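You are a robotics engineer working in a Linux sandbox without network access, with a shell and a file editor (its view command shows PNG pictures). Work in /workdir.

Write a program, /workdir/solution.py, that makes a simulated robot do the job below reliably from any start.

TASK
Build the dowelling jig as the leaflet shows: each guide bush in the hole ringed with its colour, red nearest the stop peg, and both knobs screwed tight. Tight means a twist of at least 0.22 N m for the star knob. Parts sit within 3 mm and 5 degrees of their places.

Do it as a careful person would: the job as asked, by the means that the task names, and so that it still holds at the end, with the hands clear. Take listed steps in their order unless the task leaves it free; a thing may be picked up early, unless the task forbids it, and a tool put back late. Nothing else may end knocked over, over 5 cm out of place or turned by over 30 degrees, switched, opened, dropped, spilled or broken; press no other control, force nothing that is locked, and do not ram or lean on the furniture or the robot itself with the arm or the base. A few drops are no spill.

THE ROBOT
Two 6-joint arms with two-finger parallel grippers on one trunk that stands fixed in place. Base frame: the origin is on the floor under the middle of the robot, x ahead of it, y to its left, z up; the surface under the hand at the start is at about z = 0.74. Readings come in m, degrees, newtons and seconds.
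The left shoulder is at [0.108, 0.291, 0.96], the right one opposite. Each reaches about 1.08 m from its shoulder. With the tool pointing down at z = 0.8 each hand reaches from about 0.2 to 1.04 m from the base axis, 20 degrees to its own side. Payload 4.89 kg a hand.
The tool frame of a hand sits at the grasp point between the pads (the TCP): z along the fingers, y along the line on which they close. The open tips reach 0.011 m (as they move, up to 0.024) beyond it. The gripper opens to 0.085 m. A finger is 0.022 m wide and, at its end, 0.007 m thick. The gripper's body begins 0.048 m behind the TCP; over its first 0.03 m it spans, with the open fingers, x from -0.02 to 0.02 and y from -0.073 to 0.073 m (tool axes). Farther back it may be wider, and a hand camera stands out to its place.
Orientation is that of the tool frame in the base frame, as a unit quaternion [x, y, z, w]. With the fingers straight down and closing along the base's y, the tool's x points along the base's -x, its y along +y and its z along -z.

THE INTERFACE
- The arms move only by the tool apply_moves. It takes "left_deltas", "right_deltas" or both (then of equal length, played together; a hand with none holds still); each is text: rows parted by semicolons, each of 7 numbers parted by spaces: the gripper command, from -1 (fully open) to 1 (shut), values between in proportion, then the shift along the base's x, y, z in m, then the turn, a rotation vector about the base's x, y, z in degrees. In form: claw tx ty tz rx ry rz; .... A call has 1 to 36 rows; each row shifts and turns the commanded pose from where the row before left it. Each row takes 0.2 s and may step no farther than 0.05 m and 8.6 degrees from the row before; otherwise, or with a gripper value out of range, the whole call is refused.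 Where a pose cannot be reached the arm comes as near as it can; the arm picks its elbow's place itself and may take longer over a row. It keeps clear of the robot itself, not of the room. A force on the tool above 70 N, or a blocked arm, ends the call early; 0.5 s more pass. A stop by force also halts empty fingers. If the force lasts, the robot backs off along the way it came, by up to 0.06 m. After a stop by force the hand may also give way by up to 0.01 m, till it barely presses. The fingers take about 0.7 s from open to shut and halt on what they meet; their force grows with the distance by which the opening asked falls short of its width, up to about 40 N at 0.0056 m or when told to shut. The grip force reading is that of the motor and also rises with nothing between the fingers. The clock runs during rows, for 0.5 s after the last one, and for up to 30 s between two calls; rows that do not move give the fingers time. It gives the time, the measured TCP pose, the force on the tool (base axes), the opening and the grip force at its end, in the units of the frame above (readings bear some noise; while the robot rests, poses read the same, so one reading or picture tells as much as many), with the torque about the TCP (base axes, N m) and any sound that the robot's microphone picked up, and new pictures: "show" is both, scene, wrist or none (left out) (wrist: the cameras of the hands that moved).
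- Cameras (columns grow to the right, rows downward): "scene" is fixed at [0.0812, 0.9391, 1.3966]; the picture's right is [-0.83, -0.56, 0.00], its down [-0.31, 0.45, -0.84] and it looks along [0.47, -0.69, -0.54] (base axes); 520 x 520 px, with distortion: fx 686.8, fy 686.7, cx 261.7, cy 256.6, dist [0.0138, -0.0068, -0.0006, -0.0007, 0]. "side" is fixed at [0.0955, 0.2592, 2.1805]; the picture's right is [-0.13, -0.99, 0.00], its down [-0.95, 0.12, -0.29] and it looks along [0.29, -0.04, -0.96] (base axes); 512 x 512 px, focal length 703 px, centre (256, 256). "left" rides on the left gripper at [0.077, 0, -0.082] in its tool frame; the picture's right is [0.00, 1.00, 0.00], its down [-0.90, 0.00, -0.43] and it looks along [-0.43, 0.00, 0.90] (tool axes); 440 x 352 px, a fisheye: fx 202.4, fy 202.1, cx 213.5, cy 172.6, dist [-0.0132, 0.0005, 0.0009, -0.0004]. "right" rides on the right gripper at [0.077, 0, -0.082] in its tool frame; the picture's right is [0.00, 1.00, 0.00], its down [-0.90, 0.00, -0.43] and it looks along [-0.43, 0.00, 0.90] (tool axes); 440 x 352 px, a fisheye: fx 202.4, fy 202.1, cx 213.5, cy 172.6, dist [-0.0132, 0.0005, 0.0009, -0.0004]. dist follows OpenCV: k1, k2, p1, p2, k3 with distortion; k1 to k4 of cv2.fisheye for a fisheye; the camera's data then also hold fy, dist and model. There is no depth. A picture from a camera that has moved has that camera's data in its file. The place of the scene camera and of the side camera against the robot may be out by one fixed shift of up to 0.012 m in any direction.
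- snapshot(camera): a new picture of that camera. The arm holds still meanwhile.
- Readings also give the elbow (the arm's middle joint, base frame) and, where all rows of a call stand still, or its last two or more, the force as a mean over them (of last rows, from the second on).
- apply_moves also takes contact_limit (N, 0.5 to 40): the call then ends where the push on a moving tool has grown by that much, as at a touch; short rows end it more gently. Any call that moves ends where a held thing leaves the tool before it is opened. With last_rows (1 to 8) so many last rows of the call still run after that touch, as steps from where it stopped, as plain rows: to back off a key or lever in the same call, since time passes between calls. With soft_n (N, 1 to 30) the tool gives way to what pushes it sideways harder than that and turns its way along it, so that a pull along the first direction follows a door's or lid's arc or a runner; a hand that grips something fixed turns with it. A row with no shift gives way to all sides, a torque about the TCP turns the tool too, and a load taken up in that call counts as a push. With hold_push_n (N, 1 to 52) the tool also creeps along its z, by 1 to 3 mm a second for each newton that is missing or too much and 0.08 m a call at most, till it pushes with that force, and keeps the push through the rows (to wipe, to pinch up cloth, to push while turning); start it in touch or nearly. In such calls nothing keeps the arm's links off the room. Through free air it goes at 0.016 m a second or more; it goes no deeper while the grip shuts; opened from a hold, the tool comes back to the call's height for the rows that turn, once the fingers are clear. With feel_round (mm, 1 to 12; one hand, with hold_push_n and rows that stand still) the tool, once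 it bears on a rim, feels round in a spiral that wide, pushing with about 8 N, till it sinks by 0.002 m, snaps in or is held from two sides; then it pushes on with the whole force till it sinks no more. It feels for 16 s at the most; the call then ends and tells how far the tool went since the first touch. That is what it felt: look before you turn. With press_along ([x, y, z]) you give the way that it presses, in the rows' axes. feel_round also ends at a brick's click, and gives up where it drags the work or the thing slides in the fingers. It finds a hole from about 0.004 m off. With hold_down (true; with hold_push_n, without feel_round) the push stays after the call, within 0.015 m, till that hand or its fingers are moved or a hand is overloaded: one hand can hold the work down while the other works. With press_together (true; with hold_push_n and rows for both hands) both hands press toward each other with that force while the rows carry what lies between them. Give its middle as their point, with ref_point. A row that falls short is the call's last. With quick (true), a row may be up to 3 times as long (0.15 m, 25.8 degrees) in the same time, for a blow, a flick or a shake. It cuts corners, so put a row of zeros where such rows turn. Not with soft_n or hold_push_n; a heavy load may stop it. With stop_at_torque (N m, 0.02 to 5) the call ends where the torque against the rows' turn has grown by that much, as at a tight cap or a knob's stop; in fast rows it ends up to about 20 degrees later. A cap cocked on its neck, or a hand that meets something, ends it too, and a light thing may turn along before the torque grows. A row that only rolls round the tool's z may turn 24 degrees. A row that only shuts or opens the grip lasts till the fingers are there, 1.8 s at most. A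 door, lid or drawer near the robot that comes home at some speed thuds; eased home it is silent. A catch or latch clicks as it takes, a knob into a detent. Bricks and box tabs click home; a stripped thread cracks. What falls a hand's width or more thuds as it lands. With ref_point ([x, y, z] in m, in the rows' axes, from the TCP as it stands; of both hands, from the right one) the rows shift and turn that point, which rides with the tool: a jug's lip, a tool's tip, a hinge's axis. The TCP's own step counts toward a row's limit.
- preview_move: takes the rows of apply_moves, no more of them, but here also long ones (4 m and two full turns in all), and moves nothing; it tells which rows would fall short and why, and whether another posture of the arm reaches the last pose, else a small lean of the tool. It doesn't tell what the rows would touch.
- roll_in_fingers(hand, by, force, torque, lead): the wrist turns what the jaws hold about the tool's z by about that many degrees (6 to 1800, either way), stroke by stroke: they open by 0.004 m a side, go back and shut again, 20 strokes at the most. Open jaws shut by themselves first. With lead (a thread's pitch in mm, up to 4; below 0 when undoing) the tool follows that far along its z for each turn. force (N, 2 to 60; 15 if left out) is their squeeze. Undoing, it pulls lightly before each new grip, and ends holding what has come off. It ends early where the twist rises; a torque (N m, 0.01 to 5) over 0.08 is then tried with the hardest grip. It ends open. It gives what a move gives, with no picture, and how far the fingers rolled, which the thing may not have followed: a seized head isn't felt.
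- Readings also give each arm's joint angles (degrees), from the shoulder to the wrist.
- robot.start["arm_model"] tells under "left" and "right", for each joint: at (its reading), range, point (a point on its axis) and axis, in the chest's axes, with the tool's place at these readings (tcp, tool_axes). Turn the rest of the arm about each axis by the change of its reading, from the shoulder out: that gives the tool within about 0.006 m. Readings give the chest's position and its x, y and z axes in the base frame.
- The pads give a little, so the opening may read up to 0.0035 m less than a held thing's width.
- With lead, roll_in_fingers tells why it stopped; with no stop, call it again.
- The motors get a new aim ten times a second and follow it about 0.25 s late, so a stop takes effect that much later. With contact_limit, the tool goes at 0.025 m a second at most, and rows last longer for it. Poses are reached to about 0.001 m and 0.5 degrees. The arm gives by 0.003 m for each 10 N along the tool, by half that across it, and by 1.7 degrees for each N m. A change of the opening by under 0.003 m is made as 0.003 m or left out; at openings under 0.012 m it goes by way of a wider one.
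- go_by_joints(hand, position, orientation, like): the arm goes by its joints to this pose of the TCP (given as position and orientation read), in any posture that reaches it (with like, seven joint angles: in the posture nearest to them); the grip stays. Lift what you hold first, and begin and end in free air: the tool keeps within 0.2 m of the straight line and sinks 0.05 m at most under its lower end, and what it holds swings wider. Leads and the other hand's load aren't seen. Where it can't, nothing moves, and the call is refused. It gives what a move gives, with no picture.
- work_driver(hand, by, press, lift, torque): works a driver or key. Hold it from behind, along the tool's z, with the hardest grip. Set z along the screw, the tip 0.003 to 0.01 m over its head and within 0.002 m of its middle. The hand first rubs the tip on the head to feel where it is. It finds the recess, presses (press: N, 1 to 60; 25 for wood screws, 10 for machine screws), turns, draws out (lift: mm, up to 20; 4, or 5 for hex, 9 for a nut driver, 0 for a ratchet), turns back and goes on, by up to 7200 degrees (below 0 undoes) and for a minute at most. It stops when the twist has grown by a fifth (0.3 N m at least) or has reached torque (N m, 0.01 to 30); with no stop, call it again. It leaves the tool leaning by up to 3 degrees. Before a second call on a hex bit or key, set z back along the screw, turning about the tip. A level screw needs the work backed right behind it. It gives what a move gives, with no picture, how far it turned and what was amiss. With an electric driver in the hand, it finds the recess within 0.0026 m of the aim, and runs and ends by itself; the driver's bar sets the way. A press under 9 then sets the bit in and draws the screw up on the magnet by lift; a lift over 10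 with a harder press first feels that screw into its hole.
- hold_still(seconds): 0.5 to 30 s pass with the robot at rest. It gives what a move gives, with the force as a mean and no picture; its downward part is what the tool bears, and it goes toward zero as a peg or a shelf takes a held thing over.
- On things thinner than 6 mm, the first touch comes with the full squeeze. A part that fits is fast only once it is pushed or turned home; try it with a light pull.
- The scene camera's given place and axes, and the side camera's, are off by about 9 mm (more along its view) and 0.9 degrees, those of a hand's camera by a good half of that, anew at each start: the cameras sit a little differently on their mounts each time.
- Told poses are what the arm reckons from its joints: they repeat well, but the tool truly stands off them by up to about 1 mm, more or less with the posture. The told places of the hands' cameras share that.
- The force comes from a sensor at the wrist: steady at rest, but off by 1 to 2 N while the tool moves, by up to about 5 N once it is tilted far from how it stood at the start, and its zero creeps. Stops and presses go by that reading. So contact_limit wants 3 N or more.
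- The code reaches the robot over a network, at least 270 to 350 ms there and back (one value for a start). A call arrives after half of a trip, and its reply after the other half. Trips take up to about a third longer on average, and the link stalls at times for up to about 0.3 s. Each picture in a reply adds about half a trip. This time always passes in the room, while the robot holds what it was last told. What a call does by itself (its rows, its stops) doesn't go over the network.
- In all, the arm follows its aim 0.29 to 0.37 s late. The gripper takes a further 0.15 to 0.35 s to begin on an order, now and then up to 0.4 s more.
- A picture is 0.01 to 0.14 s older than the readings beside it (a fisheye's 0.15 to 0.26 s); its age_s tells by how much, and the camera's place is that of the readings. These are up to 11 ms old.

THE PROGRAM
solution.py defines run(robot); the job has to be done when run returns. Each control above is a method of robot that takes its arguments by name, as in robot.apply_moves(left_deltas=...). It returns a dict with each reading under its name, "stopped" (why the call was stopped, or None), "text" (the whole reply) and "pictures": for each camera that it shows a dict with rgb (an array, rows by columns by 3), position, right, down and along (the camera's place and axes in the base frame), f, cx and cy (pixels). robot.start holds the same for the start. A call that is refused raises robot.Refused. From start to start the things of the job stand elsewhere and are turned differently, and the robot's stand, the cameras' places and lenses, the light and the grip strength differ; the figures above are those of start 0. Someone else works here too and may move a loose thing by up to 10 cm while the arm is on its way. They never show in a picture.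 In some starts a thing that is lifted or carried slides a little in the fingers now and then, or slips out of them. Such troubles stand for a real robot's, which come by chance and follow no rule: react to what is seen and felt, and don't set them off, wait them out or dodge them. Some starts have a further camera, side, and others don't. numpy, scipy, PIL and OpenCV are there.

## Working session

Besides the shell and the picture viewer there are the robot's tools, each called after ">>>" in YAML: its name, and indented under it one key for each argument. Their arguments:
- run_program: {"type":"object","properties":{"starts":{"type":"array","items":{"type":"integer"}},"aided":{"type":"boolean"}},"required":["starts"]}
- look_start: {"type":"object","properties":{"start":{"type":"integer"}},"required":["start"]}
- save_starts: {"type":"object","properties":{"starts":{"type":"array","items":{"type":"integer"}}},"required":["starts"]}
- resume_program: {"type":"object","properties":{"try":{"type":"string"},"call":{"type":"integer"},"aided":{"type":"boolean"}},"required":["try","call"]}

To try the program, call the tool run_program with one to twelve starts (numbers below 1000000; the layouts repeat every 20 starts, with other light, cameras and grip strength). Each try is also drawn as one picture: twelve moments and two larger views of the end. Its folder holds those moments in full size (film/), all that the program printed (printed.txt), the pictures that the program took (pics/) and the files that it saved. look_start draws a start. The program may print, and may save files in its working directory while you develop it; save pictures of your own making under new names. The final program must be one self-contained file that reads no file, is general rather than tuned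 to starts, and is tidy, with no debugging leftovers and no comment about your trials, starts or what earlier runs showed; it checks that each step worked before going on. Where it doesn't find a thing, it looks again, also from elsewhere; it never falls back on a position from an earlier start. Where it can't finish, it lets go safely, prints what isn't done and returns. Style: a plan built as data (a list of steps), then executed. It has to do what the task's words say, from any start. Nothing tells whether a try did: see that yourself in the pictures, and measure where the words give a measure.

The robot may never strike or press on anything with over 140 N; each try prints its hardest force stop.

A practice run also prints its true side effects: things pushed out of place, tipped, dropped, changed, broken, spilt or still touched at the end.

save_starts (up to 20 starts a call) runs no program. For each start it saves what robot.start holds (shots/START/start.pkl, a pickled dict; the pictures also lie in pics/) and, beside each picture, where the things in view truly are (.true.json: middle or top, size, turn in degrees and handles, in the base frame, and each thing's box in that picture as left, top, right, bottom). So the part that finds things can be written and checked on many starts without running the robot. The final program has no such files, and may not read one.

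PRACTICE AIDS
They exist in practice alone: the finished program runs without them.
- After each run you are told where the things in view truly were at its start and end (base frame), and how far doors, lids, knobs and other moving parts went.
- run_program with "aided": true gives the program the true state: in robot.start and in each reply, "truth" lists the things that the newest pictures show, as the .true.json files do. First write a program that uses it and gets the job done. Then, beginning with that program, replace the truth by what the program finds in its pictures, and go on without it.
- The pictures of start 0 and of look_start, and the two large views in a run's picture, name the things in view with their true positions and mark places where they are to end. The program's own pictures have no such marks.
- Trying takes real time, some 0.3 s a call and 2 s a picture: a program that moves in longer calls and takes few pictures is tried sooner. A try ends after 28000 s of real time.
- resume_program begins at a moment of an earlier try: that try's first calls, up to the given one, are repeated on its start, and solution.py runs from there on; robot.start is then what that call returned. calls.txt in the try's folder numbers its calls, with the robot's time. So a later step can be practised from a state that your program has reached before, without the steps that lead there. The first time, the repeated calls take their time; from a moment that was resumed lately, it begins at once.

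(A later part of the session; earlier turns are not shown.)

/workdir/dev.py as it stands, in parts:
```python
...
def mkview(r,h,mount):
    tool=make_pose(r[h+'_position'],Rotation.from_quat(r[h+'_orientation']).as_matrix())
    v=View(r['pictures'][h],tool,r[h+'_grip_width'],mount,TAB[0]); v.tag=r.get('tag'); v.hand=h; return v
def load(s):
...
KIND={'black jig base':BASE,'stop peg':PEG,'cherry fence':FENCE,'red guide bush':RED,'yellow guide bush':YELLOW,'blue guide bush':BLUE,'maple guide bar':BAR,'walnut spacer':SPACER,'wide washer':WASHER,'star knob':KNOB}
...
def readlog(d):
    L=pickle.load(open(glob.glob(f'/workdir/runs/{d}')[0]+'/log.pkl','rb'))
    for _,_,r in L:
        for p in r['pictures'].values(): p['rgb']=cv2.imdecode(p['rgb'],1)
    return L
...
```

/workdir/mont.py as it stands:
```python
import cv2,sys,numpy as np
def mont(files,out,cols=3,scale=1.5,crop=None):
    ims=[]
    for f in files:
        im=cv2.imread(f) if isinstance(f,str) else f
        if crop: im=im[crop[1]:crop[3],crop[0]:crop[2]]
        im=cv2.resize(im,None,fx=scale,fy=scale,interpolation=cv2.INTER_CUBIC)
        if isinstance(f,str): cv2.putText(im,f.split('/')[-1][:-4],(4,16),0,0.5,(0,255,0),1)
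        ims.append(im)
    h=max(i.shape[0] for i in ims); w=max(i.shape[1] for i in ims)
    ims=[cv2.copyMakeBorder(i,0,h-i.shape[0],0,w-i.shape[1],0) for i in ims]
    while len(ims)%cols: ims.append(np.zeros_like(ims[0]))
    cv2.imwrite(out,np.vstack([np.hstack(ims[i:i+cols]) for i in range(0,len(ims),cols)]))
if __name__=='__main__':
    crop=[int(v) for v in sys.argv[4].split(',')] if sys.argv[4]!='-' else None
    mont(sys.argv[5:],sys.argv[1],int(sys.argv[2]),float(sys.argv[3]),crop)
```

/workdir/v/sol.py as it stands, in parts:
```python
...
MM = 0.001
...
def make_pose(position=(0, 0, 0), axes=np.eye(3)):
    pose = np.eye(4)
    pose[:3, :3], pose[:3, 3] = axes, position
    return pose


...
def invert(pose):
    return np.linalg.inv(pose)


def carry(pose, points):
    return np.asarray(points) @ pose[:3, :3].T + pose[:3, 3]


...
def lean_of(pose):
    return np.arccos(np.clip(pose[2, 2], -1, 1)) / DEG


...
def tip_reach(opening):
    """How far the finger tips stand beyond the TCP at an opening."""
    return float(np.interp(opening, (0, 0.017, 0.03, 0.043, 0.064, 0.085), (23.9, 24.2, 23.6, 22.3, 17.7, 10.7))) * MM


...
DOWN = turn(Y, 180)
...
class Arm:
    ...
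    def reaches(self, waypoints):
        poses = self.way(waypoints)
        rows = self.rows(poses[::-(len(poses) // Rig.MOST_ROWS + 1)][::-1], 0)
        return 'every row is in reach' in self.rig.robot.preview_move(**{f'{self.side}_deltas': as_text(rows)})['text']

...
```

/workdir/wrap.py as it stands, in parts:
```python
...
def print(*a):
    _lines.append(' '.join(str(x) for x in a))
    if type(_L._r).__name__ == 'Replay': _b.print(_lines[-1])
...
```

>>> run_program:
  starts: [126,108,112,114,115,116,117,118,119]
  aided: true

```text
start 126: the program ran to its end; ended at 934 s after 195 calls; force stops 0; side effects: none; picture: runs/014_start126/film.png
truly, at the start (base frame, m): black jig base middle [0.603, -0.083, 0.787], turned 86.0 degrees; stop peg middle [0.639, 0.191, 0.758], turned 7.0 degrees; cherry fence middle [0.442, 0.076, 0.764], turned -104.0 degrees; red guide bush middle [0.365, 0.131, 0.753], turned 37.0 degrees; yellow guide bush middle [0.739, 0.358, 0.753], turned 43.0 degrees; blue guide bush middle [0.507, 0.295, 0.753], turned -30.0 degrees; maple guide bar middle [0.648, 0.428, 0.749], turned 176.0 degrees; walnut spacer middle [0.367, -0.246, 0.757], turned 72.0 degrees; wide washer middle [0.47, -0.223, 0.763], turned -90.0 degrees; walnut spacer middle [0.489, -0.14, 0.757], turned 18.0 degrees; wide washer middle [0.47, -0.287, 0.763], turned -90.0 degrees; star knob middle [0.712, 0.104, 0.751], turned -30.0 degrees; star knob middle [0.694, -0.38, 0.751], turned -82.0 degrees; dowelling jig leaflet middle [0.905, 0.012, 0.873], turned -95.0 degrees
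truly, at the end (base frame, m): black jig base middle [0.608, -0.089, 0.787], turned 82.0 degrees; stop peg middle [0.583, -0.158, 0.768], turned -63.0 degrees; cherry fence middle [0.559, -0.082, 0.771], turned -98.0 degrees; red guide bush middle [0.583, -0.13, 0.814], turned 0.0 degrees; yellow guide bush middle [0.589, -0.086, 0.814], turned -41.0 degrees; blue guide bush middle [0.595, -0.041, 0.814], turned -67.0 degrees; maple guide bar middle [0.588, -0.086, 0.807], turned 82.0 degrees; walnut spacer middle [0.604, 0.018, 0.781], turned 45.0 degrees; wide washer middle [0.574, -0.19, 0.817], turned -95.0 degrees; walnut spacer middle [0.574, -0.19, 0.781], turned 6.0 degrees; wide washer middle [0.603, 0.018, 0.817], turned -51.0 degrees; star knob middle [0.603, 0.018, 0.83], turned -131.0 degrees; star knob middle [0.574, -0.19, 0.83], turned -10.0 degrees
The jig is built.

start 108: the program ran to its end; ended at 977 s after 198 calls; force stops 0; side effects: none; picture: runs/014_start108/film.png
truly, at the start (base frame, m): black jig base middle [0.609, 0.102, 0.787], turned -14.0 degrees; stop peg middle [0.715, 0.229, 0.758], turned 178.0 degrees; cherry fence middle [0.365, 0.105, 0.759], turned -84.0 degrees; red guide bush middle [0.675, -0.048, 0.753], turned 52.0 degrees; yellow guide bush middle [0.581, 0.335, 0.753], turned 145.0 degrees; blue guide bush middle [0.517, 0.374, 0.753], turned 48.0 degrees; maple guide bar middle [0.698, 0.452, 0.749], turned 70.0 degrees; walnut spacer middle [0.549, -0.107, 0.757], turned -32.0 degrees; wide washer middle [0.47, -0.173, 0.763], turned -90.0 degrees; walnut spacer middle [0.634, -0.135, 0.757], turned 93.0 degrees; wide washer middle [0.47, -0.237, 0.763], turned -90.0 degrees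; star knob middle [0.434, -0.106, 0.751], turned -23.0 degrees; star knob middle [0.48, -0.356, 0.751], turned -94.0 degrees
truly, at the end (base frame, m): black jig base middle [0.603, 0.098, 0.787], turned -20.0 degrees; stop peg middle [0.541, 0.137, 0.768], turned -126.0 degrees; cherry fence middle [0.62, 0.144, 0.771], turned -20.0 degrees; red guide bush middle [0.568, 0.131, 0.814], turned 47.0 degrees; yellow guide bush middle [0.61, 0.116, 0.814], turned 35.0 degrees; blue guide bush middle [0.652, 0.1, 0.814], turned 13.0 degrees; maple guide bar middle [0.61, 0.116, 0.807], turned -20.0 degrees; walnut spacer middle [0.511, 0.152, 0.781], turned 25.0 degrees; wide washer middle [0.511, 0.152, 0.817], turned -125.0 degrees; walnut spacer middle [0.709, 0.081, 0.781], turned 143.0 degrees; wide washer middle [0.708, 0.08, 0.817], turned -95.0 degrees; star knob middle [0.511, 0.152, 0.83], turned -167.0 degrees; star knob middle [0.708, 0.08, 0.83], turned 89.0 degrees
Trouble: the star knob could not be gripped. | The jig is built.

start 112: the program ran to its end; ended at 957 s after 195 calls; force stops 0; side effects: none; picture: runs/014_start112/film.png
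truly, at the start (base frame, m): black jig base middle [0.572, -0.028, 0.787], turned -54.0 degrees; stop peg middle [0.7, 0.168, 0.758], turned -93.0 degrees; cherry fence middle [0.385, 0.18, 0.765], turned -90.0 degrees; red guide bush middle [0.462, 0.174, 0.753], turned 49.0 degrees; yellow guide bush middle [0.648, 0.399, 0.753], turned -9.0 degrees; blue guide bush middle [0.611, 0.287, 0.753], turned 2.0 degrees; maple guide bar middle [0.551, 0.35, 0.749], turned 0.0 degrees; walnut spacer middle [0.651, -0.244, 0.757], turned 69.0 degrees; wide washer middle [0.42, -0.223, 0.763], turned -90.0 degrees; walnut spacer middle [0.578, -0.362, 0.757], turned -96.0 degrees; wide washer middle [0.42, -0.287, 0.763], turned -90.0 degrees; star knob middle [0.356, -0.06, 0.751], turned -67.0 degrees; star knob middle [0.562, -0.25, 0.751], turned 177.0 degrees; dowelling jig leaflet middle [0.844, 0.099, 0.873], turned -87.0 degrees
truly, at the end (base frame, m): black jig base middle [0.57, -0.024, 0.787], turned -57.0 degrees; stop peg middle [0.545, 0.045, 0.768], turned -135.0 degrees; cherry fence middle [0.612, 0.003, 0.771], turned -57.0 degrees; red guide bush middle [0.563, 0.025, 0.814], turned 107.0 degrees; yellow guide bush middle [0.587, -0.013, 0.814], turned -88.0 degrees; blue guide bush middle [0.612, -0.051, 0.814], turned 19.0 degrees; maple guide bar middle [0.587, -0.013, 0.807], turned -57.0 degrees; walnut spacer middle [0.53, 0.075, 0.781], turned 109.0 degrees; wide washer middle [0.53, 0.075, 0.817], turned -57.0 degrees; walnut spacer middle [0.644, -0.101, 0.781], turned -42.0 degrees; wide washer middle [0.644, -0.101, 0.817], turned -119.0 degrees; star knob middle [0.53, 0.075, 0.83], turned -16.0 degrees; star knob middle [0.644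, -0.101, 0.83], turned 29.0 degrees
The jig is built.

start 114: the program ran to its end; ended at 1470 s after 290 calls; force stops 0; side effects: none; picture: runs/014_start114/film.png
truly, at the start (base frame, m): black jig base middle [0.495, 0.01, 0.787], turned -90.0 degrees; stop peg middle [0.382, -0.101, 0.758], turned 85.0 degrees; cherry fence middle [0.284, 0.006, 0.759], turned 99.0 degrees; red guide bush middle [0.625, 0.114, 0.753], turned 154.0 degrees; yellow guide bush middle [0.708, 0.158, 0.753], turned -57.0 degrees; blue guide bush middle [0.518, 0.311, 0.753], turned -137.0 degrees; maple guide bar middle [0.459, 0.435, 0.749], turned 87.0 degrees; walnut spacer middle [0.622, 0.027, 0.757], turned 11.0 degrees; wide washer middle [0.37, -0.223, 0.763], turned -90.0 degrees; walnut spacer middle [0.462, -0.177, 0.757], turned 107.0 degrees; wide washer middle [0.37, -0.287, 0.763], turned -90.0 degrees; star knob middle [0.535, -0.263, 0.751], turned 106.0 degrees; star knob middle [0.436, -0.238, 0.751], turned -43.0 degrees; dowelling jig leaflet middle [0.807, -0.107, 0.873], turned -86.0 degrees
truly, at the end (base frame, m): black jig base middle [0.488, -0.003, 0.787], turned -88.0 degrees; stop peg middle [0.501, 0.07, 0.768], turned 149.0 degrees; cherry fence middle [0.538, -0.001, 0.771], turned 92.0 degrees; red guide bush middle [0.507, 0.042, 0.814], turned 144.0 degrees; yellow guide bush middle [0.509, -0.003, 0.814], turned -84.0 degrees; blue guide bush middle [0.51, -0.048, 0.814], turned 127.0 degrees; maple guide bar middle [0.509, -0.002, 0.807], turned -88.0 degrees; walnut spacer middle [0.504, 0.103, 0.781], turned 27.0 degrees; wide washer middle [0.504, 0.102, 0.817], turned -27.0 degrees; walnut spacer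 middle [0.513, -0.107, 0.781], turned 67.0 degrees; wide washer middle [0.513, -0.108, 0.817], turned -29.0 degrees; star knob middle [0.513, -0.107, 0.83], turned -9.0 degrees; star knob middle [0.504, 0.103, 0.83], turned 4.0 degrees
Trouble: the blue bush slipped out of the fingers. | Trouble: the second knob does not go in. | Trouble: the second knob does not go in. | Trouble: the second knob does not go in. | Trouble: the star knob does not come tight. | Trouble: no star knob is to be seen. | Trouble: no star knob is to be seen. | Trouble: no star knob is to be seen. | Stopped, as the second knob could not be fitted. | Not done: second knob

start 115: the program ran to its end; ended at 311 s after 73 calls; force stops 0; side effects: none; picture: runs/014_start115/film.png
truly, at the start (base frame, m): black jig base middle [0.667, -0.084, 0.787], turned -136.0 degrees; stop peg middle [0.441, -0.15, 0.758], turned -97.0 degrees; cherry fence middle [0.45, 0.139, 0.751], turned 88.0 degrees; red guide bush middle [0.641, 0.333, 0.753], turned -48.0 degrees; yellow guide bush middle [0.658, 0.176, 0.753], turned 39.0 degrees; blue guide bush middle [0.436, -0.067, 0.753], turned -81.0 degrees; maple guide bar middle [0.673, 0.248, 0.749], turned -7.0 degrees; walnut spacer middle [0.615, -0.426, 0.757], turned 136.0 degrees; wide washer middle [0.52, -0.323, 0.763], turned -90.0 degrees; walnut spacer middle [0.794, -0.375, 0.757], turned -25.0 degrees; wide washer middle [0.52, -0.387, 0.763], turned -90.0 degrees; star knob middle [0.691, -0.379, 0.751], turned 10.0 degrees; star knob middle [0.447, -0.262, 0.751], turned -65.0 degrees
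truly, at the end (base frame, m): black jig base middle [0.667, -0.084, 0.787], turned -136.0 degrees; stop peg middle [0.731, -0.046, 0.768], turned -98.0 degrees; cherry fence middle [0.45, 0.139, 0.751], turned 88.0 degrees; red guide bush middle [0.641, 0.333, 0.753], turned -48.0 degrees; yellow guide bush middle [0.658, 0.176, 0.753], turned 39.0 degrees; blue guide bush middle [0.436, -0.067, 0.753], turned -81.0 degrees; maple guide bar middle [0.673, 0.248, 0.749], turned -7.0 degrees; walnut spacer middle [0.615, -0.426, 0.757], turned 136.0 degrees; wide washer middle [0.52, -0.323, 0.763], turned -90.0 degrees; walnut spacer middle [0.794, -0.375, 0.757], turned -25.0 degrees; wide washer middle [0.52, -0.387, 0.763], turned -90.0 degrees; star knob middle [0.691, -0.379, 0.751], turned 10.0 degrees; star knob middle [0.447, -0.262, 0.751], turned -65.0 degrees
Trouble: the fence could not be gripped. | Trouble: the fence could not be gripped. | Trouble: the fence could not be gripped. | Trouble: the fence could not be gripped. | Trouble: the fence could not be gripped. | Trouble: the fence could not be gripped. | Trouble: the fence could not be gripped. | Stopped, as the fence could not be fitted. | Not done: fence, first spacer, second spacer, guide bar, red bush, yellow bush, blue bush, first washer, second washer, first knob, second knob

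start 116: the program ran to its end; ended at 950 s after 198 calls; force stops 0; side effects: none; picture: runs/014_start116/film.png
truly, at the start (base frame, m): black jig base middle [0.69, 0.029, 0.787], turned 97.0 degrees; stop peg middle [0.474, 0.126, 0.758], turned -95.0 degrees; cherry fence middle [0.535, 0.18, 0.765], turned -90.0 degrees; red guide bush middle [0.826, 0.054, 0.753], turned 119.0 degrees; yellow guide bush middle [0.619, 0.385, 0.753], turned 145.0 degrees; blue guide bush middle [0.586, 0.278, 0.753], turned -12.0 degrees; maple guide bar middle [0.801, 0.342, 0.749], turned 148.0 degrees; walnut spacer middle [0.497, -0.163, 0.757], turned 54.0 degrees; wide washer middle [0.57, -0.223, 0.763], turned -90.0 degrees; walnut spacer middle [0.838, -0.088, 0.757], turned 117.0 degrees; wide washer middle [0.57, -0.287, 0.763], turned -90.0 degrees; star knob middle [0.636, -0.276, 0.751], turned -119.0 degrees; star knob middle [0.544, -0.067, 0.751], turned 115.0 degrees
truly, at the end (base frame, m): black jig base middle [0.69, 0.031, 0.787], turned 96.0 degrees; stop peg middle [0.682, -0.043, 0.768], turned -178.0 degrees; cherry fence middle [0.641, 0.026, 0.771], turned -84.0 degrees; red guide bush middle [0.675, -0.017, 0.814], turned 95.0 degrees; yellow guide bush middle [0.671, 0.028, 0.814], turned 58.0 degrees; blue guide bush middle [0.667, 0.073, 0.814], turned -51.0 degrees; maple guide bar middle [0.671, 0.028, 0.807], turned 96.0 degrees; walnut spacer middle [0.661, 0.133, 0.781], turned 52.0 degrees; wide washer middle [0.681, -0.075, 0.817], turned -84.0 degrees; walnut spacer middle [0.681, -0.076, 0.781], turned 111.0 degrees; wide washer middle [0.66, 0.133, 0.817], turned -37.0 degrees; star knob middle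 [0.66, 0.133, 0.83], turned -55.0 degrees; star knob middle [0.681, -0.076, 0.83], turned -106.0 degrees
Trouble: the star knob is not where it was. | The jig is built.

start 117: the program ran to its end; ended at 893 s after 190 calls; force stops 0; side effects: none; picture: runs/014_start117/film.png
truly, at the start (base frame, m): black jig base middle [0.667, -0.026, 0.787], turned 105.0 degrees; stop peg middle [0.496, 0.014, 0.758], turned 50.0 degrees; cherry fence middle [0.373, -0.077, 0.759], turned 97.0 degrees; red guide bush middle [0.499, 0.244, 0.753], turned -69.0 degrees; yellow guide bush middle [0.511, 0.109, 0.753], turned 34.0 degrees; blue guide bush middle [0.658, 0.239, 0.753], turned 48.0 degrees; maple guide bar middle [0.554, 0.34, 0.749], turned -164.0 degrees; walnut spacer middle [0.728, -0.217, 0.757], turned 175.0 degrees; wide washer middle [0.47, -0.273, 0.763], turned -90.0 degrees; walnut spacer middle [0.615, -0.259, 0.757], turned -144.0 degrees; wide washer middle [0.47, -0.337, 0.763], turned -90.0 degrees; star knob middle [0.558, -0.379, 0.751], turned 53.0 degrees; star knob middle [0.544, -0.291, 0.751], turned -76.0 degrees; dowelling jig leaflet middle [0.9, -0.043, 0.873], turned -95.0 degrees
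truly, at the end (base frame, m): black jig base middle [0.663, -0.027, 0.787], turned 104.0 degrees; stop peg middle [0.665, -0.101, 0.768], turned 19.0 degrees; cherry fence middle [0.614, -0.039, 0.771], turned 104.0 degrees; red guide bush middle [0.654, -0.075, 0.814], turned -130.0 degrees; yellow guide bush middle [0.643, -0.032, 0.814], turned 32.0 degrees; blue guide bush middle [0.633, 0.012, 0.814], turned 47.0 degrees; maple guide bar middle [0.643, -0.032, 0.807], turned 104.0 degrees; walnut spacer middle [0.668, -0.134, 0.781], turned -152.0 degrees; wide washer middle [0.668, -0.134, 0.817], turned -121.0 degrees; walnut spacer middle [0.619, 0.07, 0.781], turned -129.0 degrees; wide washer middle [0.618, 0.07, 0.817], turned -16.0 degrees; star knob middle [0.619, 0.07, 0.83], turned 132.0 degrees; star knob middle [0.668, -0.134, 0.83], turned -125.0 degrees
The jig is built.

start 118: the program ran to its end; ended at 1718 s after 296 calls; force stops 0; side effects: none; picture: runs/014_start118/film.png
truly, at the start (base frame, m): black jig base middle [0.523, 0.033, 0.787], turned -80.0 degrees; stop peg middle [0.308, -0.064, 0.758], turned -69.0 degrees; cherry fence middle [0.333, 0.232, 0.759], turned -86.0 degrees; red guide bush middle [0.352, 0.069, 0.753], turned -45.0 degrees; yellow guide bush middle [0.423, 0.243, 0.753], turned -6.0 degrees; blue guide bush middle [0.693, 0.182, 0.753], turned -112.0 degrees; maple guide bar middle [0.595, 0.451, 0.749], turned 0.0 degrees; walnut spacer middle [0.367, 0.014, 0.757], turned 53.0 degrees; wide washer middle [0.42, -0.173, 0.763], turned -90.0 degrees; walnut spacer middle [0.361, -0.199, 0.757], turned 114.0 degrees; wide washer middle [0.42, -0.237, 0.763], turned -90.0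 degrees; star knob middle [0.677, -0.051, 0.751], turned -145.0 degrees; star knob middle [0.527, -0.372, 0.751], turned -25.0 degrees; dowelling jig leaflet middle [0.853, 0.008, 0.873], turned -96.0 degrees
truly, at the end (base frame, m): black jig base middle [0.521, 0.033, 0.787], turned -79.0 degrees; stop peg middle [0.524, 0.106, 0.768], turned -43.0 degrees; cherry fence middle [0.571, 0.042, 0.771], turned -79.0 degrees; red guide bush middle [0.533, 0.081, 0.814], turned -49.0 degrees; yellow guide bush middle [0.541, 0.037, 0.814], turned -86.0 degrees; blue guide bush middle [0.55, -0.007, 0.814], turned -177.0 degrees; maple guide bar middle [0.541, 0.037, 0.807], turned -79.0 degrees; walnut spacer middle [0.522, 0.14, 0.781], turned 121.0 degrees; wide washer middle [0.522, 0.14, 0.817], turned -65.0 degrees; walnut spacer middle [0.56, -0.067, 0.781], turned 121.0 degrees; wide washer middle [0.561, -0.067, 0.817], turned 170.0 degrees; star knob middle [0.522, 0.14, 0.83], turned -108.0 degrees; star knob middle [0.561, -0.067, 0.83], turned -10.0 degrees
Trouble: the star knob slipped out of the fingers. | Trouble: the star knob could not be gripped. | Trouble: the star knob does not come tight. | Trouble: no star knob is to be seen. | Trouble: no star knob is to be seen. | Trouble: no star knob is to be seen. | Trouble: no star knob is to be seen. | Stopped, as the second knob could not be fitted. | Not done: second knob

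start 119: the program ran to its end; ended at 987 s after 205 calls; force stops 0; side effects: none; picture: runs/014_start119/film.png
truly, at the start (base frame, m): black jig base middle [0.733, -0.063, 0.787], turned -95.0 degrees; stop peg middle [0.783, 0.382, 0.758], turned -94.0 degrees; cherry fence middle [0.532, 0.169, 0.759], turned -92.0 degrees; red guide bush middle [0.681, 0.152, 0.753], turned -71.0 degrees; yellow guide bush middle [0.588, 0.024, 0.753], turned 118.0 degrees; blue guide bush middle [0.511, -0.045, 0.753], turned -71.0 degrees; maple guide bar middle [0.616, 0.465, 0.749], turned 54.0 degrees; walnut spacer middle [0.612, -0.157, 0.757], turned -114.0 degrees; wide washer middle [0.52, -0.173, 0.763], turned -90.0 degrees; walnut spacer middle [0.569, -0.341, 0.757], turned -63.0 degrees; wide washer middle [0.52, -0.237, 0.763], turned -90.0 degrees; star knob middle [0.437, -0.074, 0.751], turned -143.0 degrees; star knob middle [0.809, -0.304, 0.751], turned -118.0 degrees; dowelling jig leaflet middle [0.937, 0.092, 0.873], turned -87.0 degrees
truly, at the end (base frame, m): black jig base middle [0.73, -0.065, 0.787], turned -96.0 degrees; stop peg middle [0.754, 0.005, 0.768], turned 168.0 degrees; cherry fence middle [0.78, -0.07, 0.771], turned -96.0 degrees; red guide bush middle [0.755, -0.023, 0.814], turned -108.0 degrees; yellow guide bush middle [0.75, -0.067, 0.814], turned 67.0 degrees; blue guide bush middle [0.745, -0.112, 0.814], turned -17.0 degrees; maple guide bar middle [0.75, -0.067, 0.807], turned -96.0 degrees; walnut spacer middle [0.762, 0.038, 0.781], turned -139.0 degrees; wide washer middle [0.761, 0.037, 0.817], turned -80.0 degrees; walnut spacer middle [0.739, -0.171, 0.781], turned -71.0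 degrees; wide washer middle [0.739, -0.17, 0.817], turned -36.0 degrees; star knob middle [0.762, 0.038, 0.83], turned -123.0 degrees; star knob middle [0.739, -0.171, 0.83], turned -68.0 degrees
Trouble: the spacer is not where it was. | The jig is built.
```

```bash
cd /workdir && show(){ sed 's/array//g' runs/$1/out.txt | awk "/^$2/{p=1} p" | head -$3 | cut -c1-${4:-150}; }; show 014_start114 "FIRST KNOB" 78; echo ======; show 014_start118 "SECOND KNOB" 36
```

```text
FIRST KNOB 167 536.1
  hold cost 0.00 right 10
  seen 0.72 [-0.42  0.36] 0
  seen 0.65 [0.2 0.1] 0
  at [ 0.18 -0.49  0.3 ] None
  grip 0.0357 27.2
  load 0.70 [0.03 0.02 1.31] [ 0.01 -0.07 -0.01] 0.0357
  jig 0.63 [-0.33 -0.39] -0.02
  load 0.67 [ 0.04 -0.14 -0.17] [ 0.01 -0.06  0.2 ] 0.0357
  jig 0.60 [0.01 0.12] -0.01
  lowered [ 0.47 -0.3  11.15] [-0.12 -0.32  0.12] [0.5, -1.3, -0.1] -0.01 0.0357 ['stopped in rowthe tool changed by as much as was a']
  lowered [0.64 0.02 6.05] [ 0.13 -0.09  0.12] [0.5, -0.7, 0.9] 0.0 0.0357 ['stopped in rowthe tool changed by as much as was a']
  lowered [0.64 0.02 6.05] [ 0.13 -0.09  0.12] [0.7, -0.3, 0.6] 0.01 0.0357 ['stopped in rowthe tool changed by as much as was a']
  rolled [505.7 113.5 853.7] ['strokes: 7'] : 1100.
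  rolled [505.7 113.6 851. ] ['strokes: 6'] : 900.0
  rolled [505.8 113.2 850.5] ['stopped: the twist at the wrist rose to the torque asked for'] : 133.0
  jig 0.70 [-0.22  0.24] -0.11
  placed 0.63 [-0.21 -0.24 -0.39] 0.5
SECOND KNOB 184 738.5
  hold cost 0.00 right -17
  seen 0.63 [-0.12  0.16] 0
  seen 0.62 [-0.1  -0.04] 0
  at [ 0.35 -0.21  0.1 ] None
  grip 0.0357 26.8
  load 0.24 [ 0.01 -0.02  4.73] [ 0.   -0.01  0.07] 0.0357
  jig 0.62 [ 0.51 -0.89] -0.1
  load 0.23 [-0.02  0.04  5.58] [ 0.   -0.   -0.06] 0.0357
  jig 0.60 [-0.11  0.47] 0.01
  lowered [-0.92 -1.11 23.07] [-0.02  0.28  0.17] [0.9, 0.0, 0.4] 0.01 0.0357 ['stopped in rowthe tool changed by as much as was a']
  lowered [-0.3  -1.01 22.87] [-0.02  0.28  0.17] [1.0, 0.5, 1.0] 0.02 0.0357 ['stopped in rowthe tool changed by as much as was a']
  felt [-4.21  5.87 17.08] [1.57 0.41 0.01] [-0.3, 0.0, 1.5] 0.02 0.0357 ['the right tool0.0009, -0.0072, -0.006]', 'stopped in rowears again, or is h
  lowered [-4.3   5.82 17.18] [1.57 0.41 0.01] [-0.2, 0.1, 1.0] 0.0 0.0357 ['stopped in rowthe tool changed by as much as was a']
Trouble: the second knob does not go in.
  load 0.27 [-0.07  0.11  1.67] [0.01 0.01 0.11] 0.0357
  jig 0.59 [-0.32  0.52] 0.02
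  load 0.29 [-0.06  0.13  1.76] [ 0.01  0.02 -0.03] 0.0357
  jig 0.58 [-0.12  0.  ] -0.04
  lowered [-0.69 -0.58 22.68] [0.17 0.1  0.19] [0.9, -0.2, 1.5] 0.02 0.0357 ['stopped in rowthe tool changed by as much as was a']
  felt [-4.    7.1  16.39] [1.25 0.14 0.03] [0.5, -0.2, 2.2] -0.01 0.0357 ['the right tool0.0004, -0.0076, -0.0062]', 'stopped in rowears again, or is
  lowered [-4.09  7.06 16.39] [1.25 0.14 0.19] [0.8, 0.0, 1.4] -0.01 0.0357 ['stopped in rowthe tool changed by as much as was a']
Trouble: the second knob does not go in.
  hold cost 0.01 right 75
  seen 0.65 [ -0.44 -11.71] 0
  seen 0.56 [-1.44 -3.14] 0
  at [ 0.35 -0.46  0.09] None
  grip 0.0357 26.5
  load 0.58 [-0.02 -0.03  1.52] [-0.01  0.02  0.12] 0.0357
  jig 0.62 [ 0.27 -0.31] -0.06
  load 0.58 [-0.03  0.11 -0.11] [ 0.    0.04 -0.07] 0.0357
  jig 0.60 [-0.15  0.08] -0.01
  lowered [-0.59 -0.31 21.07] [-0.03  0.07  0.05] [0.9, 0.2, 0.7] -0.02 0.0357 ['stopped in rowthe tool changed by as much as was a']
  felt [-2.12  5.26 14.57] [0.22 0.12 0.05] [0.1, -0.3, 1.2] 0.01 0.0357 ['the right tool-0.001, -0.0053, -0.0066]', 'stopped in rowears again, or is 
  lowered [-2.12  5.26 14.57] [0.22 0.12 0.05] [0.1, -0.6, 1.4] 0.0 0.0357 ['stopped in rowthe tool changed by as much as was a']
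Trouble: the second knob does not go in.
  load 0.47 [-0.01  0.21 -0.1 ] [0.01 0.01 0.14] 0.0357
  jig 0.70 [ 0.05 -7.21] 0.12
  load 0.51 [ 0.02 -0.08  0.22] [-0.    0.01  0.02] 0.0357
  jig 0.64 [-0.05  0.16] -0.03
  lowered [-0.   -0.8  20.84] [-0.14  0.18  0.29] [0.6, 0.6, 0.7] -0.01 0.0357 ['stopped in rowthe tool changed by as much as was a']
  felt [-2.01  5.48 13.94] [-0.14  0.06  0.29] [1.2, -0.6, 0.7] 0.0 0.0357 ['the right tool-0.0041, -0.0052, -0.0071]', 'stopped in rowears again, or 
  lowered [-2.01  5.48 13.94] [-0.14  0.06  0.29] [1.0, -0.2, 0.0] 0.0 0.0357 ['stopped in rowthe tool changed by as much as was a']
  rolled [ 512.8 -106.9  862.9] ['strokes: 7'] : 1090.
  rolled [ 513.1 -107.6  861.4] ['strokes: 6'] : 900.0
  rolled [ 515.5 -108.9  865.3] ['stopped: the grip shut on nothing'] : 0.0
s
  rolled [ 515.5 -108.9  865.3] ['stopped: the jaws are shut, and hold nothing'] : 0.0
s
Trouble: the star knob does not come tight.
star knob [(0.25, ([437.92,  90.96, 778.81]), 0)]
  again [(0.2, ([488.05,  91.36, 830.81]), 0), (0.14, ([494.25, -94.18, 830.81]), 0)]
star knob []
  again [(0.12, ([493.94, -94.53, 834.03]), 0), (0.09, ([ 538.57, -140.9 ,  754.75]), 0)]
star knob []
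  again [(0.1, ([ 550.05, -142.75,  754.75]), 0), (0.1, ([337.22, 254.26, 772.75]), 0)]
Trouble: no star knob is to be seen.
star knob [(0.24, ([437.72,  89.35, 778.81]), 0), (0.2, ([488.28,  91.96, 830.81]), 0)]
  again [(0.16, ([532.75, -95.3 , 830.81]), 0), (0.15, ([495.21, -94.28, 830.81]), 0)]
star knob []
======
SECOND KNOB 174 706.0
  hold cost 0.00 right -14
  seen 0.59 [-0.03  0.36] 0
  seen 0.58 [ 0.13 -0.05] 0
  at [-0.02 -0.29  0.4 ] None
  grip 0.0357 25.1
  DROP stopped in row 7 (right hand): the held thing left the tool; the commanded pose is now the measured one [ 529.67 -325.33  922.85]
Trouble: the star knob slipped out of the fingers.
star knob [(0.53, ([ 662.6 , -473.27,  754.75]), 0)]
star knob [(0.59, ([ 660.93, -473.89,  752.22]), 16)]
  hold cost 0.00 right -30
  seen 0.63 [ 0.34 -0.28] 16
  seen 0.42 [ 0.47 -2.5 ] 16
  at [ 0.55 -0.01 -0.16] None
  grip 0.0408 24.7
Trouble: the star knob could not be gripped.
star knob [(0.68, ([ 660.61, -474.44,  754.75]), 0)]
  hold cost 0.00 right 16
  seen 0.57 [0.   0.45] 0
  seen 0.54 [ 0.08 -0.3 ] 0
  at [-0.2  0.3  0.3] None
  grip 0.0357 24.4
  load 0.59 [-0.06  0.35  0.79] [ 0.02  0.05 -0.01] 0.0357
  jig 0.57 [-0.35 -0.95] -0.08
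  load 0.58 [-0.04 -0.02 -0.09] [-0.    0.05  0.05] 0.0357
  jig 0.58 [0.02 0.17] -0.03
  lowered [-0.08 -0.27 -1.4 ] [-0.02  0.15  0.  ] [0.2, 0.8, 1.8] 0.0 0.0357 []
  rolled [560.5 -67.9 849.3] ['strokes: 7'] : 1130.
  rolled [560.2 -67.5 849.2] ['strokes: 6'] : 900.0
  rolled [560.6 -67.4 848.6] ['strokes: 6'] : 900.0
  rolled [560.4 -68.  847.6] ['strokes: 6'] : 900.0
Trouble: the star knob does not come tight.
star knob [(0.24, ([457.53, 117.44, 778.92]), 0)]
  again [(0.14, ([542.87, -54.36, 830.94]), 0), (0.14, ([576.22, -83.98, 830.94]), 0)]
star knob []
  again [(0.11, ([448.94, 142.03, 778.92]), 0), (0.11, ([551.06, 181.21, 754.75]), 0)]
```

```bash
cd /workdir && show(){ sed 's/array//g' runs/$1/out.txt | awk "/^$2/{p=1} p" | head -$3 | cut -c1-${4:-150}; }; grep "^fence" runs/014_start115/out.txt | head -1;  show 014_start115 "FENCE" 22; grep -B5 -A6 "^Trouble" runs/014_start108/out.txt | cut -c1-150
```

```text
fence [(0.81, array([444.55, 138.28, 751.  ]), 90)]
FENCE 26 107.3
  hold cost 0.04 left -61
  seen 0.59 [-0.87  0.68] 90
  seen 0.60 [-0.05 -0.52] 90
  at [ 0.54  0.3  -9.25] stopped in row 7 (left hand): the force on the tool changed by as much
Trouble: the fence could not be gripped.
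fence [(0.8, ([444.03, 138.54, 751.  ]), 90)]
  hold cost 0.12 right 33
  seen 0.63 [-1.3   0.76] 90
  seen 0.58 [0.13 0.29] 90
  at [ -0.25   0.04 -13.54] stopped in row 6 (right hand): the force on the tool changed by as muc
Trouble: the fence could not be gripped.
fence [(0.82, ([444.04, 138.32, 751.  ]), 90)]
  hold cost 1.04 left -62
  seen 0.62 [-0.37  0.49] 90
  seen 0.61 [-0.36 -0.36] 90
  at [ 0.54  0.74 -9.44] stopped in row 7 (left hand): the force on the tool changed by as much
Trouble: the fence could not be gripped.
fence [(0.8, ([443.99, 138.57, 751.  ]), 90)]
  hold cost 1.12 right 33
  seen 0.64 [-1.1   0.61] 90
  seen 0.57 [-0.1   0.41] 90
  hold cost 0.00 right -24
  seen 0.59 [-0.3   0.47] 0
  seen 0.48 [ 0.28 -0.19] 0
  at [-0.32 -0.11 -0.2 ] None
  grip 0.0397 22.2
Trouble: the star knob could not be gripped.
star knob [(0.69, array([ 479.17, -356.57,  754.75]), 0)]
  hold cost 0.00 right 36
  seen 0.69 [-0.3   0.08] 0
  seen 0.58 [-0.3  -0.18] 0
  at [-0.1   0.15 -0.4 ] None
  grip 0.0355 22.2
```

```bash
cd /workdir && cat t7.py; cat > t19.py <<'E'
from dev import *
# list calls with truth of a thing: t19.py RUN a b name
L=readlog(sys.argv[1]); name=sys.argv[4]
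for i in range(int(sys.argv[2]),int(sys.argv[3])):
    n,kw,r=L[i]; h=kw.get('hand') or ('left' if 'left_deltas' in kw else 'right')
    if n=='preview_move': continue
    p=np.array(r[h+'_position'])/MM
    tr=[(np.array(t['centre'])/MM,t['yaw'],t['tilt']) for t in r.get('truth',[]) if t['name']==name] if r['pictures'] else []
    tr=sorted(tr,key=lambda t:np.linalg.norm(t[0]-p))[:1]
    print(i,n[:5],h[0],p,r[h+'_grip_width'],'P' if r['pictures'] else '',[k for k in kw if 'deltas' not in k and k!='show'][:2],str(tr).replace('array',''))
E
python3 t19.py 014_start114 184 200 'star knob'; python3 t19.py 014_start118 193 208 'star knob'
```

```text
from dev import *
d=sys.argv[1]; a,b=int(sys.argv[2]),int(sys.argv[3])
L=readlog(d); ims=[]
for i,(n,k,r) in enumerate(L):
    if a<=i<=b:
        for h,p in r['pictures'].items():
            im=p['rgb'][...,::-1].copy()
            cv2.putText(im,f'{i} {h} z={r[h+"_position"][2]:.3f}',(60,20),0,0.6,(0,255,255),2)
            ims.append(im)
n=4
while len(ims)%n: ims.append(ims[0]*0)
cv2.imwrite('v/m.png',np.vstack([np.hstack(ims[i:i+n]) for i in range(0,len(ims),n)]))
print(len(ims))
185 apply r [ 534.8 -263.5  839.6] 0.0455 P [] [(([ 535., -263.,  751.]), 106.0, 0)]
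186 apply r [ 536.3 -263.1  789.4] 0.0455 P [] [(([ 535., -263.,  751.]), 106.0, 0)]
187 apply r [ 535.2 -263.3  771.4] 0.0455  ['contact_limit'] []
188 apply r [ 535.1 -263.3  771.3] 0.0357  [] []
189 apply r [ 535.6 -263.8  791.6] 0.0357  ['contact_limit'] []
190 apply r [495.3 -96.7 939.5] 0.0357 P [] [(([495., -98., 908.]), -152.0, 31)]
191 apply r [514.7 -98.1 879.7] 0.0357 P [] [(([ 515., -100.,  848.]), -152.0, 31)]
192 apply r [515.7 -96.9 876.9] 0.0357  [] []
193 apply r [516.1 -96.4 873.5] 0.0357  ['contact_limit'] []
194 apply r [515.5 -96.2 873.3] 0.0357  ['contact_limit'] []
195 apply r [ 516.1 -103.3  867.5] 0.0357  ['hold_push_n', 'feel_round'] []
196 apply r [ 516.2 -103.3  867.6] 0.0357  ['contact_limit'] []
197 apply r [494.9 -97.7 939.8] 0.0357 P [] [(([ 495., -100.,  913.]), -150.0, 27)]
198 apply r [514.7 -96.7 879.3] 0.0357 P [] [(([515., -98., 853.]), -150.0, 26)]
199 apply r [515.1 -96.1 873. ] 0.0357  [] []
193 apply r [ 681.1 -486.1  837.6] 0.0456 P [] [(([ 663., -474.,  751.]), 120.0, 180)]
194 apply r [ 671.9 -472.1  791.1] 0.0456 P [] [(([ 663., -474.,  751.]), 120.0, 180)]
195 apply r [ 664.  -472.3  768.4] 0.0456  ['contact_limit'] []
196 apply r [ 664.  -472.3  768.5] 0.0408  [] []
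197 apply r [ 664.  -472.3  768.6] 0.0507  [] []
198 apply r [ 674.9 -492.2  959.5] 0.0504 P [] [(([ 661., -474.,  751.]), 119.0, 180)]
199 apply r [ 675.2 -461.   959.6] 0.0504 P [] [(([ 661., -474.,  751.]), 119.0, 180)]
201 apply r [ 660.1 -474.4  839.5] 0.0465 P [] [(([ 661., -474.,  751.]), 119.0, 180)]
202 apply r [ 660.5 -474.4  789.9] 0.0465 P [] [(([ 661., -474.,  751.]), 119.0, 180)]
203 apply r [ 660.9 -474.   771.2] 0.0465  ['contact_limit'] []
204 apply r [ 661.  -474.   771.3] 0.0357  [] []
205 apply r [ 660.5 -474.1  790.9] 0.0357  ['contact_limit'] []
206 apply r [541.6 -69.7 940.3] 0.0357 P [] [(([542., -69., 920.]), -140.0, 180)]
207 apply r [559.8 -67.6 879.8] 0.0357 P [] [(([560., -67., 860.]), -140.0, 180)]
```

```bash
cd /workdir && cat > t20.py <<'E'
from dev import *
# zoom round the fingers: t20.py RUN:i,j,k RUN:...
ims=[]
for a in sys.argv[1:]:
    d,ii=a.split(':'); L=readlog(d)
    for i in map(int,ii.split(',')):
        for h,p in L[i][2]['pictures'].items():
            im=cv2.resize(p['rgb'][150:310,134:294,::-1],None,fx=2,fy=2,interpolation=cv2.INTER_CUBIC).copy()
            cv2.putText(im,f'{d[-3:]} {i}',(5,18),0,0.6,(0,255,255),2); ims.append(im)
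n=4
while len(ims)%n: ims.append(ims[0]*0)
cv2.imwrite('v/m.png',np.vstack([np.hstack(ims[i:i+n]) for i in range(0,len(ims),n)]))
E
python3 t20.py 014_start114:173,186,190,191 014_start118:194,202,206,207; python3 t19.py 014_start114 200 232 'star knob' | grep " P "
```

```text
208 apply r [ 510.7 -179.6  848.3] 0.0455 P [] [(([ 509., -188.,  751.]), -149.0, 0)]
209 apply r [ 509.2 -191.7  798.2] 0.0455 P [] [(([ 509., -188.,  751.]), -149.0, 0)]
213 apply r [493.8 -96.8 940.1] 0.0357 P [] [(([494., -89., 911.]), -148.0, 1)]
214 apply r [514.7 -97.1 881.1] 0.0357 P [] [(([515., -89., 852.]), -148.0, 1)]
219 apply r [494.5 -97.6 939.7] 0.0357 P [] [(([498., -91., 910.]), -178.0, 4)]
220 apply r [ 514.4 -104.2  880.6] 0.0357 P [] [(([518., -98., 851.]), -178.0, 4)]
229 apply r [526.4 -88.2 959.9] 0.0 P [] [(([ 513., -107.,  830.]), -9.0, 0)]
230 apply r [ 528.4 -119.7  960. ] 0.0 P [] [(([ 513., -107.,  830.]), -9.0, 0)]
```

View /workdir/v/m.png

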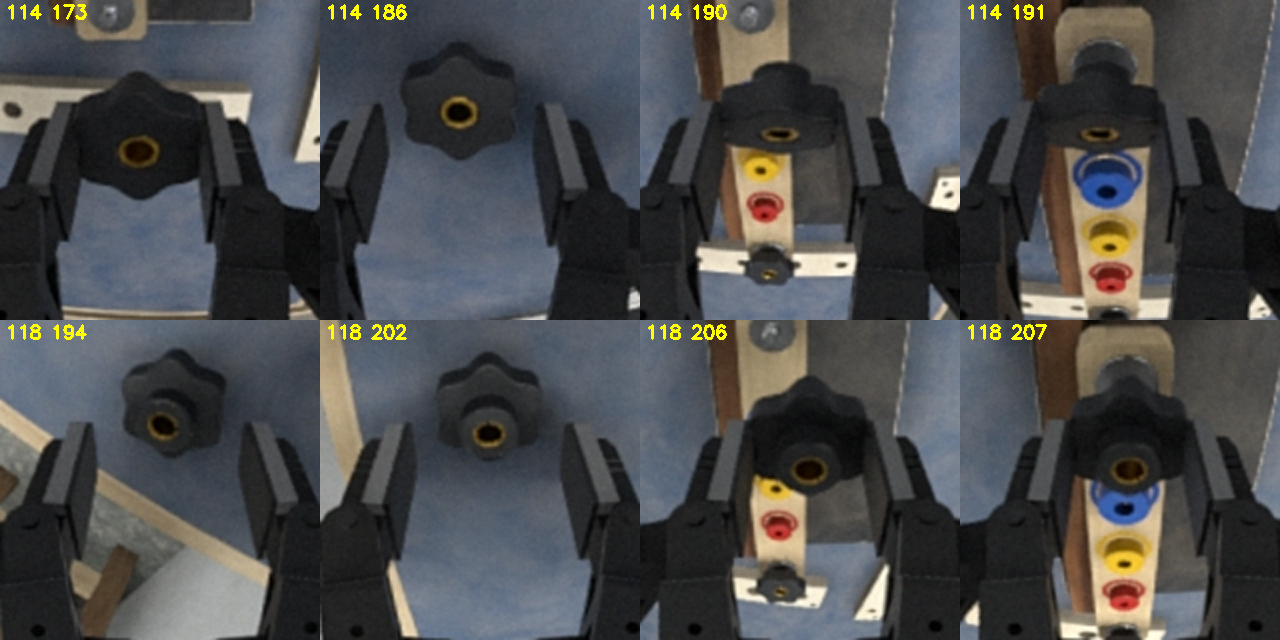

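```bash
cd /workdir && cat > t12.py <<'E'
from dev import *
# true in-hand offsets, where they are not nominal
tot=0
for d in sorted(os.listdir('runs')):
    if not d.startswith(tuple(sys.argv[1:])): continue
    L=pickle.load(open(f'runs/{d}/log.pkl','rb')); out=[]; last=None
    for i,(n,kw,r) in enumerate(L):
        if 'left the tool' in str(r.get('stopped')): out.append(f'{i} DROP'); 
        if len(r['pictures'])!=1: continue
        h=list(r['pictures'])[0]
        if r[h+'_grasp_force']<8: continue
        tool=make_pose(r[h+'_position'],Rotation.from_quat(r[h+'_orientation']).as_matrix())
        if lean_of(tool@DOWN)>20: continue
        c=[t for t in r.get('truth',[]) if t['name'] in KIND and np.linalg.norm(np.array(t['centre'])-tool[:3,3])<0.065]
        if not c: continue
        t=min(c,key=lambda t:np.linalg.norm(np.array(t['centre'])-tool[:3,3])); k=KIND[t['name']]
        e=carry(invert(tool),t['centre'])/MM; top=max(s.z for s in k.solids+k.marks)
        e[2]-=(k.grip_z+tip_reach(k.width)-top/2)/MM; tot+=0.5
        if abs(e[2])>2 or (abs(e[0])>2 and not k.long) or t['tilt']>3: out.append(f"{i} {k.name} {e.round(0)} t{t['tilt']} F{r[h+'_grasp_force']:.0f}")
    if out: print(d,'; '.join(out))
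print(tot)
E
python3 t12.py 011 012 013 014
```

```text
011_start60 48 fence [-24.   1.   2.] t0 F40; 49 fence [-24.   0.   3.] t1 F40; 55 fence [-24.   0.   2.] t1 F40
011_start68 28 fence [-25.  -0.  -5.] t1 F33; 29 fence [-25.  -1.  -5.] t1 F33
011_start77 37 fence [-25.  -0.   3.] t3 F44; 38 fence [-24.  -0.   3.] t2 F44; 43 fence [-24.   0.   3.] t1 F44; 44 fence [-25.   0.   4.] t1 F44; 50 fence [-25.   1.   3.] t0 F44; 51 fence [-24.   0.   4.] t1 F44; 56 fence [-24.  -0.   3.] t0 F44; 57 fence [-23.   0.   9.] t4 F43; 62 fence [-24.   1.   7.] t1 F44; 63 fence [-24.   0.   7.] t2 F44; 68 fence [-25.   0.   9.] t3 F44; 69 fence [-25.   0.  10.] t3 F44
011_start78 75 DROP; 111 yellow bush [-0.  0.  3.] t0 F33; 112 yellow bush [-0. -1.  3.] t0 F32; 120 yellow bush [-0.  0.  3.] t1 F33; 121 yellow bush [-0. -1.  3.] t1 F33; 184 star knob [ 0.  0. -7.] t32 F33; 185 star knob [ 0.  0. -7.] t33 F33; 186 star knob [ 0. -0. -7.] t32 F33; 187 star knob [-0. -0. -7.] t32 F33; 188 star knob [ 1. -1. -8.] t32 F32; 189 star knob [ 1. -0. -7.] t33 F33; 190 star knob [ 0. -0. -7.] t32 F33; 191 star knob [-0. -1. -7.] t32 F33; 192 star knob [ 1. -0. -8.] t32 F33
012_start80 126 red bush [-2.  1. -0.] t1 F31
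012_start82 17 stop peg [ 2. -0. -0.] t0 F22
012_start91 69 spacer [ 2.  1. -1.] t6 F30; 70 spacer [ 1.  1. -1.] t6 F30; 125 blue bush [-1.  0.  2.] t0 F30
013_start101 75 spacer [ 3. -0. -1.] t7 F37; 76 spacer [ 3.  0. -1.] t7 F37; 164 washer [2. 0. 1.] t1 F37
013_start103 100 guide bar [-24.   0.   4.] t2 F36; 101 guide bar [-25.   0.   3.] t0 F36; 192 star knob [-2.  0.  0.] t1 F37; 218 star knob [-0. -0. -3.] t0 F36; 219 star knob [-0. -0. -2.] t0 F37
013_start104 78 guide bar [-25.   0.   0.] t6 F21; 79 guide bar [-26.   0.  -0.] t6 F21; 93 red bush [ 1. -0.  3.] t1 F21; 94 red bush [ 1. -0.  3.] t1 F21; 122 blue bush [ 2.  0. -0.] t1 F20
014_start108 123 blue bush [ 1. -0.  3.] t0 F23; 124 blue bush [1. 1. 3.] t1 F23; 138 washer [ 1.  0. -2.] t2 F22; 188 star knob [1. 1. 3.] t5 F23; 189 star knob [ 1. -0.  4.] t5 F23
014_start112 185 star knob [-1. -0.  1.] t4 F24; 186 star knob [-0. -0.  1.] t4 F24
014_start114 77 guide bar [-26.   0.   3.] t2 F27; 78 guide bar [-25.   0.   3.] t0 F27; 120 DROP; 144 washer [ 2. -0.  1.] t0 F27; 190 star knob [ 1.  0. 11.] t31 F27; 191 star knob [ 2. -0. 11.] t31 F26; 197 star knob [ 2. -0.  6.] t27 F27; 198 star knob [ 1. -0.  6.] t26 F27; 213 star knob [-8. -0.  9.] t1 F27; 214 star knob [-8. -1.  9.] t1 F26; 219 star knob [-7. -0.  9.] t4 F26; 220 star knob [-7. -0.  9.] t4 F26
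014_start116 167 star knob [-1. -0. -1.] t4 F23; 168 star knob [-1. -0. -1.] t4 F23
014_start118 180 DROP; 206 star knob [-1. -0. -0.] t180 F24; 207 star knob [-0. -0. -1.] t180 F25
288.5
```

```bash
cd /workdir && cat t9.py; python3 t19.py 014_start115 26 36 'cherry fence' | grep " P "; python3 t19.py 011_start78 178 186 'star knob'; python3 t19.py 014_start114 117 134 'blue guide bush' | grep -v "\[\]$"; python3 t7.py 014_start115 27 36
```

```text
from dev import *
V,T,_,_=load2(sys.argv[1])
tab=table_top(V); lf=find_leaflet(V); known=[lf]
for k in (BASE,BAR,FENCE,RED,YELLOW,BLUE): known+=search(k,V,tab,known,1)[:1]
R=find_racks(V,tab,known)
c=Chart(V,TABLE+0.018)
im=np.clip(np.exp(c.logs)*[90,105,135],0,255).astype(np.uint8)[...,::-1].copy()
im=cv2.resize(im,None,fx=2,fy=2)
for r in R:
    cv2.polylines(im,[np.round(2*c.project(carry(r.pose,np.c_[r.kind.solids[0].corners,np.zeros(len(r.kind.solids[0].corners))]))).astype(np.int32)],True,(0,255,0),1)
cv2.imwrite('v/m.png',im[100:800,100:1400])
print([(t['name'],t['centre']) for t in T if 'yellow' in t['name']])
28 apply l [443.1  93.9 840.7] 0.034 P [] [(([450., 139., 751.]), 88.0, 90)]
29 apply l [441.1  93.7 790.9] 0.034 P [] [(([450., 139., 751.]), 88.0, 90)]
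31 apply l [456.9 123.2 960. ] 0.034 P [] [(([450., 139., 751.]), 88.0, 90)]
32 apply l [456.4 154.6 959.9] 0.034 P [] [(([450., 139., 751.]), 88.0, 90)]
35 apply r [445.4 182.6 841.8] 0.0343 P [] [(([450., 139., 751.]), 88.0, 90)]
178 apply r [ 563.7   30.8 1000.3] 0.0354 P [] [(([563.,  30., 981.]), 180.0, 2)]
179 apply r [543.7  65.1 999.9] 0.0354 P [] [(([543.,  64., 981.]), -120.0, 2)]
180 apply r [509.1 152.4 939.9] 0.0354 P [] [(([509., 151., 921.]), -82.0, 1)]
181 apply r [543.4  -4.  999.9] 0.0354 P [] [(([543.,  -4., 981.]), 120.0, 1)]
182 apply r [ 562.9   31.  1000.3] 0.0354 P [] [(([562.,  30., 981.]), 180.0, 1)]
183 apply r [543.6  64.8 999.5] 0.0354 P [] [(([543.,  64., 980.]), -120.0, 1)]
184 apply r [531.  172.5 821.1] 0.0354 P [] [(([531., 172., 808.]), -79.0, 32)]
185 apply r [506.2 192.6 935.8] 0.0354 P [] [(([506., 192., 922.]), -94.0, 33)]
120 apply l [518.4 312.8 906.6] 0.0 P [] [(([518., 313., 753.]), -144.0, 0)]
121 apply l [530.3 297.2 960.6] 0.0 P [] [(([518., 313., 753.]), -144.0, 0)]
122 apply l [530.  328.3 959.1] 0.0 P [] [(([518., 313., 753.]), -144.0, 0)]
124 apply l [517.1 313.3 844.8] 0.0348 P [] [(([518., 313., 753.]), -144.0, 0)]
125 apply l [518.  313.  794.2] 0.0348 P [] [(([518., 313., 753.]), -144.0, 0)]
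129 apply l [495.3 -34.7 939.9] 0.0249 P [] [(([495., -36., 913.]), 127.0, 1)]
130 apply l [515.3 -34.6 871.3] 0.0249 P [] [(([515., -35., 844.]), 127.0, 0)]
8
```

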